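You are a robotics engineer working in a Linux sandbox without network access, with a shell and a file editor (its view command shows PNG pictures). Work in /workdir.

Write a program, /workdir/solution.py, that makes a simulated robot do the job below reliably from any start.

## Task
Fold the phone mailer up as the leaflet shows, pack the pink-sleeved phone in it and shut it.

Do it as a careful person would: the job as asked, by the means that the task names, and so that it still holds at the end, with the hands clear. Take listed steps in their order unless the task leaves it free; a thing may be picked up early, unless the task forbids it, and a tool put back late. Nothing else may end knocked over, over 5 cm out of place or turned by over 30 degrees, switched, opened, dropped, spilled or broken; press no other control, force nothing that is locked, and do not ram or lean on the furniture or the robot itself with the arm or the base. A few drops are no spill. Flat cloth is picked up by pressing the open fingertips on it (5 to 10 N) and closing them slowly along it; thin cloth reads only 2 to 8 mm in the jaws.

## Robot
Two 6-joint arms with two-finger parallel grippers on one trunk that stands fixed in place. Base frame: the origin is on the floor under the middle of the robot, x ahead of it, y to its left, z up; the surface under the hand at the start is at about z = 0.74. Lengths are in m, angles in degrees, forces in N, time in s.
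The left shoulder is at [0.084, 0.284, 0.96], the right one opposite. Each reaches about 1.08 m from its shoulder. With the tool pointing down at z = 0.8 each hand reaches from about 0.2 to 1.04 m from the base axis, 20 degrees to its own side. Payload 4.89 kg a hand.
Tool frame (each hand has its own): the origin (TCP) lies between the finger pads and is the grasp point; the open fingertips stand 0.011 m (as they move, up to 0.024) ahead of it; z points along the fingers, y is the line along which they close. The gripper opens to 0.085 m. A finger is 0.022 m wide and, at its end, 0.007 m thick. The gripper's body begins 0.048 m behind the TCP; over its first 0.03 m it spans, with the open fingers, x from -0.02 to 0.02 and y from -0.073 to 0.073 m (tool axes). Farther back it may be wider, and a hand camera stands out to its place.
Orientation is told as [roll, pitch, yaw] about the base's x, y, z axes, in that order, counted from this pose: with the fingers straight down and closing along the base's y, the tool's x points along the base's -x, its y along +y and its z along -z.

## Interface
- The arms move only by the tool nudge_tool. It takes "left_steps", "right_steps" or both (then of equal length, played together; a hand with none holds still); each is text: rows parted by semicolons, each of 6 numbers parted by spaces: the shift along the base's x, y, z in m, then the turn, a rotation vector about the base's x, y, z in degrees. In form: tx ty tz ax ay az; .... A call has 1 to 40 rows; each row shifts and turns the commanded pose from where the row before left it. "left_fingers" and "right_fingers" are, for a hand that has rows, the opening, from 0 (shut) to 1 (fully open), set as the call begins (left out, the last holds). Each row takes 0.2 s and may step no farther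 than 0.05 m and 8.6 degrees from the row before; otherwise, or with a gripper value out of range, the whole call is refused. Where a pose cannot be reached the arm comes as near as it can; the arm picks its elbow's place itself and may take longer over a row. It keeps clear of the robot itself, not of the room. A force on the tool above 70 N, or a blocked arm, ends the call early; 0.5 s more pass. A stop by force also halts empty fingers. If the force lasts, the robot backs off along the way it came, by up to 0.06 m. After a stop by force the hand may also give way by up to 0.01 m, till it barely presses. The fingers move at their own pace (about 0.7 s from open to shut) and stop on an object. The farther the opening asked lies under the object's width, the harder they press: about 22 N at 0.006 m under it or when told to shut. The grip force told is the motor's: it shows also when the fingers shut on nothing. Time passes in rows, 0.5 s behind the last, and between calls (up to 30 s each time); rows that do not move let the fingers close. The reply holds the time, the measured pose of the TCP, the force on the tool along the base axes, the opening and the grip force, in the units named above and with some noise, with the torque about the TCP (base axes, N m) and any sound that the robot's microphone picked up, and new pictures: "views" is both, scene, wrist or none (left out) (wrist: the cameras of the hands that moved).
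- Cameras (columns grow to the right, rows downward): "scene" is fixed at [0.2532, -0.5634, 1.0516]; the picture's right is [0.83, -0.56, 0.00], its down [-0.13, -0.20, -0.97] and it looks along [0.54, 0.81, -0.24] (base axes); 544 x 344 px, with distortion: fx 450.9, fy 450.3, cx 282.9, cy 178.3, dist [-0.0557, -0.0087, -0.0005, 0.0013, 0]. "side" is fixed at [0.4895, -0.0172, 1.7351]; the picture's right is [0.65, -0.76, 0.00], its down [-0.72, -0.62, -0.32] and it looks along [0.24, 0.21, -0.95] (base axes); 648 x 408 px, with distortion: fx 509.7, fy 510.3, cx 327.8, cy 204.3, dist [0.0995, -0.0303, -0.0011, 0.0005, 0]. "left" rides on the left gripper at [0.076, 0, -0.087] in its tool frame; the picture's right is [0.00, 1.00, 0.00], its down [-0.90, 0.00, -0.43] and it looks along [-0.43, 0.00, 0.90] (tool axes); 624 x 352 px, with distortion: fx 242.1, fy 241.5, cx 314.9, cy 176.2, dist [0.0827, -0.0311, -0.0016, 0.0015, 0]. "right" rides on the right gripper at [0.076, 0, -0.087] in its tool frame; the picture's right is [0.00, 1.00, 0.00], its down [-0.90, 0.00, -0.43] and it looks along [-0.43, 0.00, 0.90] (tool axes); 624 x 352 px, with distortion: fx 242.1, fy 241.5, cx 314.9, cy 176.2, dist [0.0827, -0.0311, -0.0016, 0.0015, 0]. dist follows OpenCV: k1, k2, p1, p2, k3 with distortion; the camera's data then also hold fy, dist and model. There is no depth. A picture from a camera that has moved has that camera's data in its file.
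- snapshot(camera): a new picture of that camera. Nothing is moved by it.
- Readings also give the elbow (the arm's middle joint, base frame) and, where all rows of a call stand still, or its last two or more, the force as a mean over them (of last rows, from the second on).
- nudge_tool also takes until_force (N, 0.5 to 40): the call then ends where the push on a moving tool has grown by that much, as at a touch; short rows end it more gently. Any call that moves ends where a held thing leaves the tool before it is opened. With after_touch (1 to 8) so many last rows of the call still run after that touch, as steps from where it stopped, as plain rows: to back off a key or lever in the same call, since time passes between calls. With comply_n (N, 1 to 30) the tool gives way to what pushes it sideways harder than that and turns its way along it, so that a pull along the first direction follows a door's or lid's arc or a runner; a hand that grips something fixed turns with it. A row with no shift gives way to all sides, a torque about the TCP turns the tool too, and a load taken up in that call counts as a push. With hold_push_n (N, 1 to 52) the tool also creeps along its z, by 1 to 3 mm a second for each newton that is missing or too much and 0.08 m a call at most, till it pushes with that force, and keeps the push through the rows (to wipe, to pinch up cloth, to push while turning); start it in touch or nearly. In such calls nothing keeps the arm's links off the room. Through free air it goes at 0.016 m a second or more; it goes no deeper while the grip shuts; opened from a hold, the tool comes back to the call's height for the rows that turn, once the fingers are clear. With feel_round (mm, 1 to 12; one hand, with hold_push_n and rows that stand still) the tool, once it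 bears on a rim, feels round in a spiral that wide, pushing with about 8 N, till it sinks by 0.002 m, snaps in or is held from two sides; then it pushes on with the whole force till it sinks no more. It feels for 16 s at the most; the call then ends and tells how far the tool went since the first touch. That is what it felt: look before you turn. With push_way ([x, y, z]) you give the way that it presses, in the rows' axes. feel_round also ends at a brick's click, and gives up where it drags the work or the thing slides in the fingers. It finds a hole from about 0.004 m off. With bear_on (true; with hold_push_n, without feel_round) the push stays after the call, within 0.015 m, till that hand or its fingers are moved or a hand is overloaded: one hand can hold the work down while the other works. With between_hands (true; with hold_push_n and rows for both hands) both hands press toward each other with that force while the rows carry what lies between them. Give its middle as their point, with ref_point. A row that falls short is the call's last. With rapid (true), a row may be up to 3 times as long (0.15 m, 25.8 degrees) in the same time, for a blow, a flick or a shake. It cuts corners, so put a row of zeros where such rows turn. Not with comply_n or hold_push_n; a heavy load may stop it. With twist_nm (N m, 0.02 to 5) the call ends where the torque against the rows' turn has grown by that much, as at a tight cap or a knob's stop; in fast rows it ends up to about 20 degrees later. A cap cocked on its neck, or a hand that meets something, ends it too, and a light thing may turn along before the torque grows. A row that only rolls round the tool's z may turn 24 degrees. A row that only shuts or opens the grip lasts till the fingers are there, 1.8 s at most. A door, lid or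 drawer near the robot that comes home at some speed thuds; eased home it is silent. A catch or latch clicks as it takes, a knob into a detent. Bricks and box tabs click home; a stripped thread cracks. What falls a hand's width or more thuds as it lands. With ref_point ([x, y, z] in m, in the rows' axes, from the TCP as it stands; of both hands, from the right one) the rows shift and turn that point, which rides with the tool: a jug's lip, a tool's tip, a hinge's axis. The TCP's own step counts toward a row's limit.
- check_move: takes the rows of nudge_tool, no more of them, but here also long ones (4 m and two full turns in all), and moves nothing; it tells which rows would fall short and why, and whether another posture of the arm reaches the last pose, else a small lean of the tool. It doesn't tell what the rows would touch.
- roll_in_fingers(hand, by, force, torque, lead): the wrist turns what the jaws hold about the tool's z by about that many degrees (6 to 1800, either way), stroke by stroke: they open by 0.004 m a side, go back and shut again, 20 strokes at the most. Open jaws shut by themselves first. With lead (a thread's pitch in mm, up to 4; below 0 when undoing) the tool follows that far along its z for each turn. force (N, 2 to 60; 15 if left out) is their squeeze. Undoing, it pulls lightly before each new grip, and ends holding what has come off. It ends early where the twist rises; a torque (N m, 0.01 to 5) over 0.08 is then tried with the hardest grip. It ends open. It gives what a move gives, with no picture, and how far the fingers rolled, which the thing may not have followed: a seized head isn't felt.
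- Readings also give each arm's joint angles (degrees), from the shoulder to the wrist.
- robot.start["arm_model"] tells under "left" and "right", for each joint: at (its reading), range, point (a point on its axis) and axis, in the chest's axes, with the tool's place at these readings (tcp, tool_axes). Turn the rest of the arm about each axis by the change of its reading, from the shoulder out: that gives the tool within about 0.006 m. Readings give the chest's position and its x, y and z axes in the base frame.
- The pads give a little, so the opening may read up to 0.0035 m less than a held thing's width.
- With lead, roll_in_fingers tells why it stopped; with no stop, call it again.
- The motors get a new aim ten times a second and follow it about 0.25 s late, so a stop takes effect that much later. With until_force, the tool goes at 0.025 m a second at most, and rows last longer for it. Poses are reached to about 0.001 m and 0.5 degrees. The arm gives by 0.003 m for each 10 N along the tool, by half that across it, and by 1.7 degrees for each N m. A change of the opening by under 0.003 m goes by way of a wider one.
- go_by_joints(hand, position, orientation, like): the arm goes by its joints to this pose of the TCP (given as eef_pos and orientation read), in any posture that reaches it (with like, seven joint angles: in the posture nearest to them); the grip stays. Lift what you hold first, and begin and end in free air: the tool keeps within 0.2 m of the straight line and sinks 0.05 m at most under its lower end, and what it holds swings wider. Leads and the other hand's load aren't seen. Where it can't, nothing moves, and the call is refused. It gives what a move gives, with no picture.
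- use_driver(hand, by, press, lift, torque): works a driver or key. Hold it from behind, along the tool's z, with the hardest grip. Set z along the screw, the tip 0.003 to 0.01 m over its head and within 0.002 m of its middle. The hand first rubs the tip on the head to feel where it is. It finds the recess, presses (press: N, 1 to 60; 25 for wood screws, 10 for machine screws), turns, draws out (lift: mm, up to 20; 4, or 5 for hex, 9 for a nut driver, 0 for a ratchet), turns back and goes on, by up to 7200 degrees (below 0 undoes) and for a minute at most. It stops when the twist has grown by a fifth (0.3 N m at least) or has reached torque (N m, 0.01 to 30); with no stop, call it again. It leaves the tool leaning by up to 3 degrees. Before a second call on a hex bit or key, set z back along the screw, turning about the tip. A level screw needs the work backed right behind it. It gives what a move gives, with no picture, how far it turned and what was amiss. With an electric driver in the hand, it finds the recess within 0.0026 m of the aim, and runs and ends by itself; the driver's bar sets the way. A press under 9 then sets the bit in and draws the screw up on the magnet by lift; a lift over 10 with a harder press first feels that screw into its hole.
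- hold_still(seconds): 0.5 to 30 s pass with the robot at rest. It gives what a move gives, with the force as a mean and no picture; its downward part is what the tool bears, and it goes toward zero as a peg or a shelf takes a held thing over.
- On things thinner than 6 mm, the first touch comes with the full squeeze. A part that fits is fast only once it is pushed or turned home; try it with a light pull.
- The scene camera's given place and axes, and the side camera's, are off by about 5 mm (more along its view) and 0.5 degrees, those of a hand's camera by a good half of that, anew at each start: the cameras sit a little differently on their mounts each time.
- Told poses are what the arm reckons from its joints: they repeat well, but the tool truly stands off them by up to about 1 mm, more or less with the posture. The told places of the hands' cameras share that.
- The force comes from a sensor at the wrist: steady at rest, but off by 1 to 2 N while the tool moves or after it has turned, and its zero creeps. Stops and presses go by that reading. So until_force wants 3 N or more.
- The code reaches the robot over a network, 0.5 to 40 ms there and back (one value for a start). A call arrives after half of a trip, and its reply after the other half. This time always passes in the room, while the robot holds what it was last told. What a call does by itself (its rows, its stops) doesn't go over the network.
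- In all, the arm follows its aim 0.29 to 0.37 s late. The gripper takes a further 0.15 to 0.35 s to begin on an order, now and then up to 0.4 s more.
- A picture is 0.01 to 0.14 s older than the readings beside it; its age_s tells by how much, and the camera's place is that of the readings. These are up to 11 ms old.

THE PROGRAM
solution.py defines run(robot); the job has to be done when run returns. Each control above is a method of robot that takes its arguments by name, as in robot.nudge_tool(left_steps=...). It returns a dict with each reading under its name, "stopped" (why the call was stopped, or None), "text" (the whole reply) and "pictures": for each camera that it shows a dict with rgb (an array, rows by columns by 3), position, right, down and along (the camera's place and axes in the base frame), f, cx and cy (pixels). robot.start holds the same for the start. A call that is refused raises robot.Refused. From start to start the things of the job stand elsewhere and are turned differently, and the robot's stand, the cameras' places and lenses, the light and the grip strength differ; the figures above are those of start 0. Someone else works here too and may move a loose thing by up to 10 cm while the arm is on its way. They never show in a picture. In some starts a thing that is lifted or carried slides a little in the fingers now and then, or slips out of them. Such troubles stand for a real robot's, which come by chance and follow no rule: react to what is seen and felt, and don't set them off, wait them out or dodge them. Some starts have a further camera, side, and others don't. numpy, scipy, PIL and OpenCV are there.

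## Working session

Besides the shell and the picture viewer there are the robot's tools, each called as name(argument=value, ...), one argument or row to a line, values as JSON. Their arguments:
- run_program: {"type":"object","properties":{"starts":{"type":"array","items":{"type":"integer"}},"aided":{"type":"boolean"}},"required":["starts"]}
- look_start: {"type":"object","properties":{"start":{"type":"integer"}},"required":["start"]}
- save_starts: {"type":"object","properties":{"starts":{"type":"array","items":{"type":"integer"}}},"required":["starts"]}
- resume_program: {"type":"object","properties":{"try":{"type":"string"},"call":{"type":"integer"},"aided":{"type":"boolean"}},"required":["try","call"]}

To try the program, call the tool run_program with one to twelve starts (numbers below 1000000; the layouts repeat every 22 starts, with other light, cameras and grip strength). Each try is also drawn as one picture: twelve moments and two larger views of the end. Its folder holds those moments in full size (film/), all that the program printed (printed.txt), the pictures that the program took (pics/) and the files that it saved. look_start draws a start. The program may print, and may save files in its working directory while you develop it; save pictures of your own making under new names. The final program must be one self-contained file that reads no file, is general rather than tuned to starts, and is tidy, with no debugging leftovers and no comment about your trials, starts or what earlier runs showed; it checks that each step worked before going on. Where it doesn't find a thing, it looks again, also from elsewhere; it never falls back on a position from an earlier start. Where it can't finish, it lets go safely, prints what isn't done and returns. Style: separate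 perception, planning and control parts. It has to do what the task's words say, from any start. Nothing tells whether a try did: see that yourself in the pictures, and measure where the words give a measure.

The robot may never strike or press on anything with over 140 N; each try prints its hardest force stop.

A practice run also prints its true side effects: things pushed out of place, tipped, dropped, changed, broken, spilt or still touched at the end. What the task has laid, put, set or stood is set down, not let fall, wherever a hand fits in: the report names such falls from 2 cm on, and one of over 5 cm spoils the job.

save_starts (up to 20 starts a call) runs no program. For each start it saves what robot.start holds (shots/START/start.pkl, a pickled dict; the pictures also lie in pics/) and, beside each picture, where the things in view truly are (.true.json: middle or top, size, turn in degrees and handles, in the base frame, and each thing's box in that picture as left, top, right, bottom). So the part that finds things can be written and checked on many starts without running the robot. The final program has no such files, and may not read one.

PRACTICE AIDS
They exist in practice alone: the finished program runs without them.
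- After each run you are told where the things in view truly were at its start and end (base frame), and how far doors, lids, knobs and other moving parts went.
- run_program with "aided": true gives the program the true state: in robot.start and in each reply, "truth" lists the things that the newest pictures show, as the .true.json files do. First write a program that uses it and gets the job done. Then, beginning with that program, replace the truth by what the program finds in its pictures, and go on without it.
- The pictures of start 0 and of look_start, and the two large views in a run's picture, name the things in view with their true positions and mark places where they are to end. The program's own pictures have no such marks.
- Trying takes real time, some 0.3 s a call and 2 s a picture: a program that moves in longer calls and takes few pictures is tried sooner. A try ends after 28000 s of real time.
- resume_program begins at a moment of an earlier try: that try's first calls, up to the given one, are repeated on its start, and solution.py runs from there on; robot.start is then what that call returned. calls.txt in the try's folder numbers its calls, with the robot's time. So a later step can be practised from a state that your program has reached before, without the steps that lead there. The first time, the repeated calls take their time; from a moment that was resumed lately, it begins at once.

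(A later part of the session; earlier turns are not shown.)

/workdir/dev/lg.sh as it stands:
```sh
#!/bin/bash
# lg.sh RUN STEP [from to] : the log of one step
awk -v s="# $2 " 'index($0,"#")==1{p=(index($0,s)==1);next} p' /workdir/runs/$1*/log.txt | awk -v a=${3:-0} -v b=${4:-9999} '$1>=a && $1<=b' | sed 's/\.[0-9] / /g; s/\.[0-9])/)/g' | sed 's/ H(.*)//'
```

```bash
cd /workdir; for r in 22 24 23 25 26 43; do echo "== $r"; dev/lg.sh 044_start$r 16 | awk 'f&&n++<9; /^[0-9]+ s/{c++; if(c==3&&!f){f=1; print}}' ; done; dev/lg.sh 044_start43 15 | tail -12
```

```text
== 22
404 s err(0 0 -0)
405 n l(-159 -59 169) F(-0 -0 -0) o36
406 n l(16 138 196) F(0 -0 2) o36 TF=58 L=-28
407 n l(16 -31 70) F(0 -4 3) o38 TF=101 L=79
408 n l(15 -38 69) F(-1 0 -0) o36: the held thing left the tool; 
409 n l(15 -42 69) F(-1 0 0) o36
410 n l(15 -49 47) F(-2 -0 1) o36 TF=85 L=94
411 h l(15 -49 46) F(-1 -0 0) o36
412 n l(15 -48 53) F(-0 -0 -1) o36
413 n l(15 -49 121) F(-0 -0 -1) o36
== 24
388 s err(-1 0 -0)
389 n l(-159 -60 169) F(4 5 -2) o36
390 n l(15 137 195) F(5 4 -1) o36
391 n l(14 -33 70) F(3 -3 0) o37 TF=94 L=83
392 n l(14 -43 68) F(5 3 -2) o36 TF=92
393 n l(14 -49 45) F(5 3 0) o36 TF=83 L=95
394 h l(14 -49 45) F(5 4 -0) o36
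395 n l(14 -49 53) F(5 3 -2) o36
396 n l(14 -49 121) F(5 4 -2) o36
397 n l(-160 -60 170) F(2 2 -1) o0
== 23
404 s err(-2 0 -0)
405 n l(-160 -59 169) F(-0 0 -0) o36
406 n l(15 137 195) F(-0 0 0) o36 ROW=90
407 n l(15 -34 81) F(-6 -15 25) o41 TF=85 L=74 FW=87
408 n l(15 -38 81) F(-0 13 23) o40 L=72 FW=84 BW=86
409 n l(15 -42 78) F(-5 13 56) o46 L=70 BW=88
410 h l(15 -50 51) F(-1 -5 14) o39 TF=60 FW=92 L=86 BW=92
411 n l(15 -50 53) F(0 -0 2) o36: the held thing left the tool; 
412 n l(15 -49 54) F(-0 -1 3) o36
413 n l(14 -48 120) F(0 0 -0) o36 TF=48 L=56
== 25
431 s err(0 0 0)
432 n r(159 -60 170) F(-4 1 2) o36
433 n r(-15 137 195) F(-3 0 2) o36
434 n r(-15 -33 80) F(-2 -10 26) o40 TF=91 L=73
435 n r(-15 -39 80) F(-3 8 25) o41 L=68 LBE=91 FW=84 BW=90
436 n r(-15 -43 77) F(-1 6 60) o48 TF=94 L=66 BW=91
437 h r(-15 -43 77) F(-1 8 59) o48
438 n r(-15 -43 78) F(-1 11 48) o46
439 n r(-14 -49 106) F(-2 -0 3) o36: the held thing left the tool;
440 n l(-104 -4 53) F(-1 16 30) o0 TF=59 L=53
== 26
400 s err(-2 2 -0)
401 n l(160 -59 170) F(0 -0 -0) o36
402 n l(-14 138 195) F(0 -1 -0) o36
403 n l(-13 -33 80) F(-0 -7 22) o39 TF=93 L=73 FW=90
404 n l(-13 -40 79) F(0 10 26) o39 L=66 FW=84 BW=91
405 n l(-11 -46 73) F(0 -2 0) o36: the force on the tool passed i
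406 s err(-5 5 0)
407 n l(-11 -45 159) F(0 -1 -1) o36 TF=53 L=39
408 n r(-104 -6 63) F(-0 -1 -1) o0
409 n r(-149 -50 113) F(-0 -1 -1) o0
== 43
404 s err(1 1 0)
405 n r(-161 -60 170) F(-0 -0 1) o36
406 n r(13 137 197) F(0 -0 3) o36 TF=51 L=-31
407 n r(13 -29 71) F(-0 -0 1) o36 L=-27
408 n r(13 -43 68) F(-0 -0 1) o36
409 n r(14 -49 44) F(-0 -0 2) o36
410 h r(14 -49 45) F(-0 -0 1) o36
411 n r(13 -49 53) F(-1 0 1) o36
412 n r(14 -48 121) F(-0 -0 1) o36
413 n r(-159 -60 170) F(2 -0 -1) o0
379 n r(-0 -475 15) F(-0 -0 1) o85
380 n r(-1 -474 17) F(0 -0 1) o56
381 n r(-0 -474 96) F(-0 -0 -1) o56
382 n r(-25 -26 98) F(-0 -0 -0) o56
383 n r(-26 -1 30) F(-0 -1 0) o56 L=-23
384 n r(-26 -2 27) F(0 1 0) o56: the force on the tool changed
385 n r(-26 -2 28) F(-1 2 3) o66 L=-30 LLW=97
386 n r(-25 -27 106) F(-0 0 -0) o66 L=-27
387 n r(-0 -69 169) F(1 -0 -1) o85
388 n r(-0 -69 169) F(1 -0 -2) o85
389 s err(5 -2 5)
390 s err(5 -2 5)
```

```bash
cd /workdir && ls && wc -l src/*
```

```text
build.sh
dbg.sh
dev
mk.sh
pics
runs
shots
solution.py
src
start0
tmp
  137 src/a_geometry.py
  275 src/b_see.py
  396 src/c_paths.py
  266 src/d_plan.py
  141 src/e_control.py
  495 src/f_job.py
  162 src/z_dbg.py
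 1872 total
```

```bash
cd /workdir && cat src/a_geometry.py src/c_paths.py
```

```text
"""Fold the phone mailer, pack the pink-sleeved phone in it and shut it.

Lengths are in mm, angles in degrees and forces in N.  A pose is a pair of the
point between the fingertips' ends and the tool's axes.  The box frame has its
origin on the table under the middle of the mailer's base, x along the base and
y toward the lid; a side is +1 or -1, by the sign of x.
"""
import re
from collections import namedtuple
from contextlib import suppress
from functools import partial

import cv2
import numpy as np
from scipy.optimize import least_squares
from scipy.spatial.transform import Rotation

# ============================================================================
# Geometry
# ============================================================================

X, Y, Z = np.eye(3)
HANDS = ('left', 'right')
TABLE_HEIGHT = 740.0        # until a fingertip has felt it
CARD = 3.0                  # thickness
RIM = 56.0                  # height of a rolled side wall
PHONE_WIDTH, PHONE_LENGTH, PHONE_HEIGHT = 56.0, 134.0, 21.0

# The right half of the flat blank, anticlockwise from the front wall's notch.
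INNER_WALL = [(158, -56), (213, -53), (213, -41), (216, -41), (216, -21), (213, -21),
              (213, 21), (216, 21), (216, 41), (213, 41), (213, 53), (158, 56)]
HALF_OUTLINE = [(10, -112), (100, -112), (130, -108), (154, -94), (154, -62), *INNER_WALL,
                (154, 62), (154, 94), (130, 108), (100, 110), (92, 114), (111, 124), (125, 143),
                (135, 167), (135, 206), (92, 221), (87, 228), (87, 255), (82, 267), (70, 274)]
OUTLINE = np.array(HALF_OUTLINE + [(-x, y) for x, y in HALF_OUTLINE[::-1]], float)


class Trouble(Exception):
    """A step could not be done."""


def vec(*values):
    return np.array(values, float)


def unit(v):
    return np.asarray(v, float) / np.linalg.norm(v)


def sind(angle):
    return np.sin(np.radians(angle))


def cosd(angle):
    return np.cos(np.radians(angle))


def heading(angle):
    return vec(cosd(angle), sind(angle), 0)


def azimuth(v):
    return np.degrees(np.arctan2(v[1], v[0]))


def wrap(angle):
    return (angle + 180) % 360 - 180


def rotation(rotvec):
    return Rotation.from_rotvec(np.radians(rotvec)).as_matrix()


def rotvec_of(matrix):
    return np.degrees(Rotation.from_matrix(matrix).as_rotvec())


def aligning(a, b):
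    """The smallest rotation that takes the unit vector a to b."""
    axis = np.cross(a, b)
    size = np.linalg.norm(axis)
    return rotation(axis / max(size, 1e-9) * np.degrees(np.arctan2(size, a @ b)))


def steps(first, last, step):
    return np.linspace(first, last, int(np.ceil(abs(last - first) / step)) + 1)


def grid(*axes):
    """All combinations of the axes' values, one in each row."""
    return np.stack(np.meshgrid(*axes, indexing='ij'), -1).reshape(-1, len(axes))


def spin(points, yaws):
    """The points (n, 3) turned about z by each of the yaws: (len(yaws), n, 3)."""
    c, s = cosd(yaws)[:, None], sind(yaws)[:, None]
    x, y, z = np.asarray(points, float).T
    return np.stack([c * x - s * y, s * x + c * y, z + 0 * c], -1)


def other(hand):
    return 'left' if hand == 'right' else 'right'


class Frame:
    """An upright frame, given in the robot's base frame."""

    def __init__(self, origin, yaw):
        self.origin = np.array(origin, float)
        self.yaw = float(yaw)
        self.axes = rotation(Z * self.yaw)

    def to_base(self, points):
        return np.asarray(points, float) @ self.axes.T + self.origin

    def from_base(self, points):
        return (np.asarray(points, float) - self.origin) @ self.axes

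    def pose_to_base(self, pose):
        return self.to_base(pose[0]), self.axes @ pose[1]

    def pose_from_base(self, pose):
        return self.from_base(pose[0]), self.axes.T @ pose[1]

    def toward(self, goal, share, turn=None):
        """The frame that lies this share of the way to the goal."""
        turn = wrap(goal.yaw - self.yaw) if turn is None else turn
        return Frame(self.origin + share * (goal.origin - self.origin), self.yaw + share * turn)

    def gap(self, goal):
        """The distance and the angle to the goal."""
        return np.linalg.norm((goal.origin - self.origin)[:2]), abs(wrap(goal.yaw - self.yaw))


BASE = Frame((0, 0, 0), 0)


# ============================================================================
# Planning: paths of the fingertips, in the box frame
# ============================================================================

FRONT = -90         # azimuth of the box's front
LID_BACK = 25       # how far the lid leans back once the back wall stands

# A stretch of motion: poses to pass, the opening to take at its start, mm for
# each row, and seconds to stay at its end so that a crease takes its set.
Move = namedtuple('Move', 'poses grip speed dwell', defaults=(None, 40, 0))
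# A fingertip that pins the box down, and the force that it is to feel.
Hold = namedtuple('Hold', 'point axes force')


def attitude(camera, lean_x=0.0, lean_y=0.0):
    """Fingers down with the camera at this azimuth, then the wrist leaning toward x and y."""
    x = heading(camera)
    return rotation(-lean_y * X) @ rotation(lean_x * Y) @ np.c_[x, np.cross(x, Z), -Z]


def outside(side):
    return FRONT + 90 * side


def tip_ahead(opening):
    """How far the fingertips' ends stand ahead of the TCP."""
    return np.sqrt(57.5 ** 2 - (opening / 2 - 5.7) ** 2) - 33.2


def tip_corners(axes):
    """The corners of the shut fingertips' end, from its middle."""
    return grid([-11, 11], [-7, 7], [0]) @ axes.T


def tip_extent(axes, way):
    return (tip_corners(axes) @ way).max()


def face_on(point, axes, push, overlap=0):
    """The pose in which the shut fingers' face toward `push` meets the point, that far from their end."""
    corners = tip_corners(axes)
    lead = corners @ push
    middle = corners[lead > lead.max() - 3].mean(0)
    return point + axes[:, 2] * overlap - middle - push * (lead.max() - middle @ push), axes


def raised(pose, by):
    return pose[0] + by, pose[1]


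class Crease:
    """A level crease through a point; its panel lies toward `outward` at angle 0."""

    def __init__(self, x, y, outward):
        self.origin, self.outward = vec(x, y, CARD / 2), outward
        self.axis = np.cross(outward, Z)

    def radial(self, angle):
        return self.outward * cosd(angle) + Z * sind(angle)

    def tangent(self, angle):
        return self.radial(angle + 90)

    def point(self, angle, radius, along=0.0, above=-CARD / 2):
        return self.origin + radius * self.radial(angle) + above * self.tangent(angle) + along * self.axis


def park_pose(side):
    """Where the working hand waits and looks between two folds."""
    return vec(160 * side, -60, 170), attitude(FRONT)


def inside_view():
    return vec(0, -70, 170), attitude(FRONT)


def wait_point(side):
    """Where the holding hand waits and turns, while the work is on this side."""
    return vec(-150 * side, -50, 115)


def survey_poses(side):
    """Views of the flat blank from several sides, which tell how the hand's camera sits."""
    return [park_pose(side), (vec(120 * side, -10, 170), attitude(FRONT + 50 * side)),
            (vec(140 * side, 20, 170), attitude(FRONT + 110 * side)),
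            (vec(40 * side, -70, 170), attitude(FRONT - 45 * side))]


def back_wall_hold(side):
    return Hold(vec(0, -30, CARD), attitude(FRONT, -35 * side, -20), vec(-2 * side, -8, 30))


def front_wall_hold(side):
    return Hold(vec(5 * side, 14, CARD), attitude(FRONT, -35 * side), vec(0, 8, 30))


def base_hold(side):
    return Hold(vec(-35 * side, -7, CARD), attitude(outside(-side), -15 * side), vec(-6 * side, 0, 30))


def rim_hold(side):
    return Hold(vec(-107 * side, -5, RIM - 2), attitude(outside(-side), -16 * side), vec(-2 * side, 0, 32))


def hold_moves(hold):
    """Over the place, just above the card, and pressing."""
    touch = hold.point + Z * tip_extent(hold.axes, -Z)
    above = vec(touch[0], touch[1] - 28, max(touch[2] + 30, 85))
    return [Move([(above, hold.axes)], grip=0), Move([(touch + 5 * Z, hold.axes)], speed=10),
            Move([(touch - 5 * Z, hold.axes)], speed=3)]


class EdgeLift:
    """Lifting a flat panel by friction, with a fingertip's face pressed against its edge."""

    def __init__(self, crease, radius, along, normal, axes, force, top):
        self.crease, self.radius, self.along, self.normal = crease, radius, along, normal
        self.axes, self.force, self.top = axes, force, top

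    def pose(self, angle, squeeze):
        turn = rotation(self.crease.axis * angle)
        edge = np.cross(Z, self.normal)
        follow = aligning(edge, turn @ edge)
        point = self.crease.point(angle, self.radius, self.along) + turn @ (0.3 * Z - squeeze * self.normal)
        return face_on(point, follow @ self.axes, -follow @ self.normal)

    def approach(self):
        return Move([raised(self.pose(0, -9), 35 * Z), self.pose(0, -7)], grip=0)

    def lift(self, squeeze):
        return Move([self.pose(angle, squeeze) for angle in steps(0, self.top, min(10, 800 / self.radius))[1:]])

    def leave(self):
        return Move([self.pose(self.top, -6)], speed=10)

    def moves(self):
        return [self.approach(), self.lift(5), self.leave()]


class Overfold:
    """Pressing a wall far past upright, so that it springs back to about upright."""

    def __init__(self, crease, along, axes, start, top):
        self.crease, self.along, self.axes, self.start, self.top = crease, along, axes, start, top

    def pose(self, angle):
        push = self.crease.tangent(angle)
        point = self.crease.point(angle, np.interp(angle, [100, 170], [34, 40]), self.along, -1)
        return point - push * tip_extent(self.axes, push), self.axes

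    def sweep(self, first, last):
        return Move([self.pose(angle) for angle in steps(first, last, 10)])

    def wall_angle(self, pose):
        """The angle of the wall under a fingertip that is truly at this pose."""
        corners = tip_corners(pose[1]) + pose[0] - self.crease.origin
        out, up = corners @ self.crease.outward, corners[:, 2]
        return np.degrees(np.arctan2(up, out) + np.arcsin(CARD / 2 / np.hypot(out, up))).max() - 3

    def moves(self):
        return [self.sweep(self.start, self.top + 20), self.sweep(self.top + 20, 75)]


# A wall's fold: the lift of an edge, the moves that raise it, its overfold and the way out.
WallFold = namedtuple('WallFold', 'lift rise overfold leave')


def back_wall_fold(side):
    """The back wall is raised by the lid, whose wing has an edge that a finger can get under."""
    crease, normal = Crease(0, 59, Y), unit((15 * side, 43, 0))
    along, radius, camera = 113 * side, 101.7, FRONT - 19 * side
    lift = EdgeLift(Crease(0, 112, Y), radius, along, normal, attitude(camera), 12, 38)
    pushing, pressing = attitude(camera, 25 * side), attitude(FRONT, 30 * side, 15)

    def at_lid(wall, squeeze):
        lid = wall + np.interp(wall, [0, 12], [11, 21])
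        point = crease.point(wall, 53, along, 0) + (radius - squeeze) * crease.radial(lid)
        return face_on(point - CARD / 2 * crease.tangent(lid), pushing, -normal, 15)

    def at_wall(angle, radius, along):
        return face_on(crease.point(angle, radius, along * side, 1), pressing, crease.tangent(angle))

    rise = [Move([raised(at_lid(0, -12), 40 * Z), at_lid(0, -8)], speed=25),
            Move([at_lid(angle, 2) for angle in steps(0, 68, 5)]),
            Move([at_wall(108, 125, 100), at_wall(102, 42, 55)], speed=15)]
    overfold = Overfold(crease, 50 * side, pressing, 102, 151)
    leave = Move([raised(overfold.pose(75), vec(60 * side, 40, 0)), (vec(185 * side, 115, 80), attitude(FRONT, 15 * side))])
    return WallFold(lift, rise, overfold, leave)


def front_wall_fold(side):
    crease, along, radius = Crease(0, -59, -Y), -35 * side, 53
    lift = EdgeLift(crease, radius, along, -Y, attitude(FRONT), 15, 48)
    pushing = attitude(FRONT, 0, -15)

    def at_edge(angle, squeeze):
        return face_on(crease.point(angle, radius - squeeze, along), pushing, -pushing[:, 0], 9)

    def at_face(angle):
        axes = attitude(FRONT, side * np.interp(angle, [80, 110], [0, 25]), -15)
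        return face_on(crease.point(angle, 43, along, 1), axes, crease.tangent(angle))

    rise = [Move([raised(at_edge(18, -10), 20 * Z), raised(at_edge(18, 0), -8 * Y)], speed=20),
            Move([at_edge(angle, np.interp(angle, [40, 60], [3, 0])) for angle in steps(18, 70, 10)]
                 + [at_face(angle) for angle in steps(80, 110, 10)])]
    overfold = Overfold(crease, along, at_face(110)[1], 115, 146)
    leave = Move([raised(overfold.pose(75), vec(0, -20, 10)), (vec(70 * side, -105, 90), attitude(FRONT, 15 * side))])
    return WallFold(lift, rise, overfold, leave)


def ear_moves(side, end):
    """Sweep the ear at the front (end -1) or back (+1) in, nearly flat against its wall."""
    hinge = vec(100 * side, 59 * end, 0)

    def pose(angle, off=0):
        axes = attitude(FRONT, side * np.interp(angle, [80, 130], [48, 35]),
                        -end * np.interp(angle, [100, 150], [0, 18]))
        radial = vec(side * cosd(angle), -end * sind(angle), 0)
        push = vec(-side * sind(angle), -end * cosd(angle), 0)
        corners = tip_corners(axes)
        leading = corners[np.argmax(corners @ push)]
        radius = np.interp(angle, [0, 90, 140], [42, 35, 40]) - leading @ radial * np.interp(angle, [90, 140], [0, 1])
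        point = hinge + radius * radial - push * (leading @ push + 1 + off)
        point[2] = tip_extent(axes, -Z) + np.interp(angle, [30, 90], [12, 6.5])
        return point, axes

    start = pose(-48, 8)
    return [Move([raised(start, vec(65 * side, 18 * end, 58)), raised(start, 15 * end * Y)], grip=0),
            Move([pose(angle) for angle in steps(-48, 166, 12)], dwell=10),
            Move([pose(angle) for angle in steps(166, 75, 15)[1:]]
                 + [(pose(75)[0] + vec(45 * side, 0, 70), attitude(FRONT, 30 * side))])]


def upright_moves(side, end):
    """Press a folded ear's top down, which pulls its wall upright."""
    over, near, top, down, up = ((vec(96 * side, y * end, z), attitude(outside(side), 0, -8 * (end > 0)))
                                 for y, z in ((34, 80), (34, 60), (33, 54), (26, 47), (26, 80)))
    return [Move([over, near], grip=0), Move([top, down], speed=3), Move([up])]


def side_lift(side):
    return EdgeLift(Crease(159 * side, 0, side * X), 54, 0, side * X, attitude(outside(side)), 12, 56)


def side_raise_moves(side):
    """Raise the side wall by its lifted inner half, then crease its top over the ears."""
    crease, axes = Crease(103 * side, 0, side * X), attitude(outside(side))

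    def pose(wall, strip, inner, squeeze=2):
        bend = crease.origin + 53.3 * crease.radial(wall) + 6.7 * crease.radial(wall + strip)
        angle = wall + strip + inner
        push = crease.tangent(angle)
        if angle < 80:
            return face_on(bend + (50 - squeeze) * crease.radial(angle) - CARD / 2 * push, axes, -side * X, 13)
        return bend + 37 * crease.radial(angle) - push * (tip_extent(axes, push) + 0.5), axes

    def at(x, z, lean):
        leaning = attitude(outside(side), lean * side)
        return vec(x * side, 0, z) + 11 * leaning[:, 0], leaning

    start = pose(0, 0, 17, 0)
    return [Move([raised(start, vec(15 * side, 0, 30)), raised(start, 10 * side * X)], speed=25),
            Move([pose(0, 0, 17)], speed=6),
            Move([pose(wall, 0.55 * min(wall, 20), 17 + 0.85 * min(wall, 20)) for wall in steps(0, 40, 7)[1:]]
                 + [pose(wall, 11, 30, 0) for wall in steps(40, 90, 7)[1:]]),
            Move([at(139, 92, 0), at(184, 82, 0), at(185, 69, 25)], speed=20),
            Move([at(104, 69, 25)], speed=12),
            Move([at(92, 66, 15), at(80, 61, 0), at(68, 60, 0)], speed=4),
            Move([at(68, 45, 0)], speed=3, dwell=8),
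            Move([at(72, 62, 0), at(110, 90, 0), at(150, 120, 0)], speed=15)]


def side_roll_moves(side):
    """Take the side wall between the open fingers, bring it upright and pinch it low down."""
    def pose(x, z, lean, opening):
        half = max(opening, 9.7) / 2
        return vec(side * (x - half * cosd(lean)), 0, z + half * sind(lean)), attitude(FRONT, lean * side)

    moves = [Move([pose(200, 85, 35, 55), pose(190, 40, 48, 55)], grip=55),
             Move([pose(x, z, 48, 55) for x, z in ((150, 39), (125, 35), (105, 28))], speed=8)]
    for lean, opening, z in ((30, 48, 28), (15, 40, 28), (0, 35, 22), (0, 35, 6), (0, 22, 6), (0, 14, 6), (0, 8, 6)):
        moves.append(Move([pose(104.8, z, lean, opening)] * 2, opening, 6))
    low = pose(104.8, 6, 0, 0)
    return moves + [Move([low] * 3, 13), Move([low] * 3, 24), Move([raised(low, 80 * Z)])]


def side_seat_moves(side):
    """Press the rolled wall's top, so that its tabs click into their slots."""
    over, near, down, clear = ((vec(98 * side, 0, z), attitude(outside(side))) for z in (110, 64, 47, 100))
    return [Move([over], grip=0), Move([near]), Move([down], speed=3, dwell=3), Move([near, clear], speed=10)]


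def on_lid(back, x, ahead, up, axes):
    """A pose given from the lid's crease in the axes of the lid, which leans back by this angle."""
    lean = rotation(-back * X)
    return vec(0, 61, 54.4) + lean @ vec(x, -ahead, up), lean @ axes


# A fold in the shut fingers: the moves up to the grip, and those after it.
GripFold = namedtuple('GripFold', 'take fold')


def wing_fold(side, flip):
    """Twist the wing forward in the fingers, then pinch it flat against the lid."""
    camera = outside(side) + flip
    axes = attitude(camera, 35 * side)

    def twisted(angle, out=0):
        turn = rotation(-side * angle * Z)
        point = vec(92 * side, 0, 72) + turn @ (16 * side * X - axes[:, 2] * out)
        return on_lid(LID_BACK, point[0], -point[1], point[2], turn @ axes)

    def astride(x, ahead, opening):
        return on_lid(LID_BACK, x * side, ahead + opening / 2, 72, attitude(camera, 48 * side))

    take = [Move([raised(twisted(0, 50), vec(12 * side, -30, 0)), twisted(0, 45)], grip=50),
            Move([twisted(0)], speed=20), Move([twisted(0)] * 4, grip=0)]
    fold = [Move([twisted(angle) for angle in np.r_[steps(0, 115, 8)[1:], steps(115, 62, 8)[1:]]]),
            Move([twisted(62)] * 3, grip=30), Move([twisted(62, 50)], speed=20),
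            Move([astride(150, 5, 34), astride(138, -8, 34)], grip=34), Move([astride(85, -6, 34)], speed=8),
            Move([astride(80, -2, 26)] * 2 + [astride(66, -2, 26)], 26, 6),
            Move([astride(66, -2, 16)] * 3, 16), Move([astride(66, -2, 9)] * 3, 7, dwell=4),
            Move([astride(66, -2, 28)] * 2, 28, 5), Move([astride(66, -3, 56)] * 2, 56, 5),
            Move([astride(135, -3, 56)])]
    return GripFold(take, fold)


def flap_fold(side, flip):
    """Bend the tuck flap forward, but not so far that it would not press on the front wall."""
    def pose(back, lean, above=10):
        axes = attitude(outside(side) + flip, 0, -lean)
        return on_lid(back, 45 * side, 0, 115, np.eye(3))[0] - axes[:, 2] * above, axes

    start = pose(LID_BACK + 6, 0)
    take = [Move([raised(start, vec(100 * side, -20, 45)), raised(start, 45 * Z)], grip=70),
            Move([start], speed=20), Move([start] * 4, grip=0)]
    fold = [Move([pose(LID_BACK + 6 + 24 * share, 45 * share) for share in steps(0, 1, 0.1)[1:]]
                 + [pose(LID_BACK + 30 * share, 22 + 23 * share) for share in steps(1, 0, 0.15)[1:]]),
            Move([pose(LID_BACK, 22)] * 3, grip=40),
            Move([pose(LID_BACK, 22, 60), raised(pose(LID_BACK, 22, 60), 100 * side * X)])]
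    return GripFold(take, fold)


def shut_moves(side):
    """Swing the lid down with one finger on it and one on the flap, then press it home."""
    opening, x = 36, -15 * side

    def way(angle):
        return vec(0, -sind(angle), cosd(angle))

    def pose(lid, lead=None):
        flap = lid + np.interp(lid, [-LID_BACK, 15 - LID_BACK, 15, 45, 58], [50, 65, 78, 92, 110])
        lead = np.interp(lid, [0, 58], [1, 3.5]) if lead is None else lead
        axes = attitude(outside(side), 0, -np.interp(lid, [-10, 30, 45, 60, 72], [18, 0, 0, 11, 23]))
        push = way(flap + 90)
        corners = -np.sign(axes[1, 1]) * np.outer([opening / 2, opening / 2 + 7], axes[:, 1])
        contact = vec(x, 61, 54.4) + 115 * way(lid) + 25 * way(flap) + push * (lead - CARD / 2)
        return contact - corners[np.argmax(corners @ push)], axes

    def pressing(z):
        return vec(x, -33 - opening / 2 * cosd(30), z - opening / 2 * sind(30)), attitude(outside(side), 0, -30)

    start = pose(-LID_BACK, -15)
    return [Move([raised(start, vec(100 * side, -80, 45)), raised(start, vec(0, -30, 45)), start], grip=opening),
            Move([pose(lid) for lid in steps(-LID_BACK, 73, 6)[1:]], speed=12),
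            Move([raised(pose(73), vec(0, -14, -2))], speed=4),
            Move([pressing(75), pressing(54)], speed=6, dwell=8),
            Move([pressing(62)], speed=3), Move([pressing(130)])]


def stage_paths(stage, side):
    """The working and the holding hand's paths in one of the four stages, each as a list of variants."""
    folds, holds = [[[Move([park_pose(side)])]]], [base_hold(side)]
    if stage == 0:
        holds += [back_wall_hold(side), front_wall_hold(side)]
        for fold in (back_wall_fold(side), front_wall_fold(side)):
            folds.append([fold.lift.moves() + fold.rise + fold.overfold.moves() + [fold.leave]])
    if stage in (0, 1):
        folds += [[moves(side, end)] for moves in (ear_moves, upright_moves) for end in (-1, 1)]
    if stage in (1, 2):
        folds += [[side_lift(side).moves() + side_raise_moves(side)], [side_roll_moves(side)], [side_seat_moves(side)]]
    if stage in (2, 3):
        folds.append([sum(wing_fold(side, flip), []) for flip in (0, 180)])
    if stage == 3:
        holds.append(rim_hold(side))
        folds += [[sum(flap_fold(side, flip), []) for flip in (0, 180)], [shut_moves(side)]]
    return ([[poses_via(park_pose(side)[0], moves) for moves in fold] for fold in folds],
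            [[poses_via(wait_point(side), hold_moves(hold))] for hold in holds])


def poses_via(point, moves):
    """The poses of moves that begin and end at this point."""
    poses = [pose for move in moves for pose in move.poses]
    return [(point, poses[0][1]), *poses, (point, poses[-1][1])]
```

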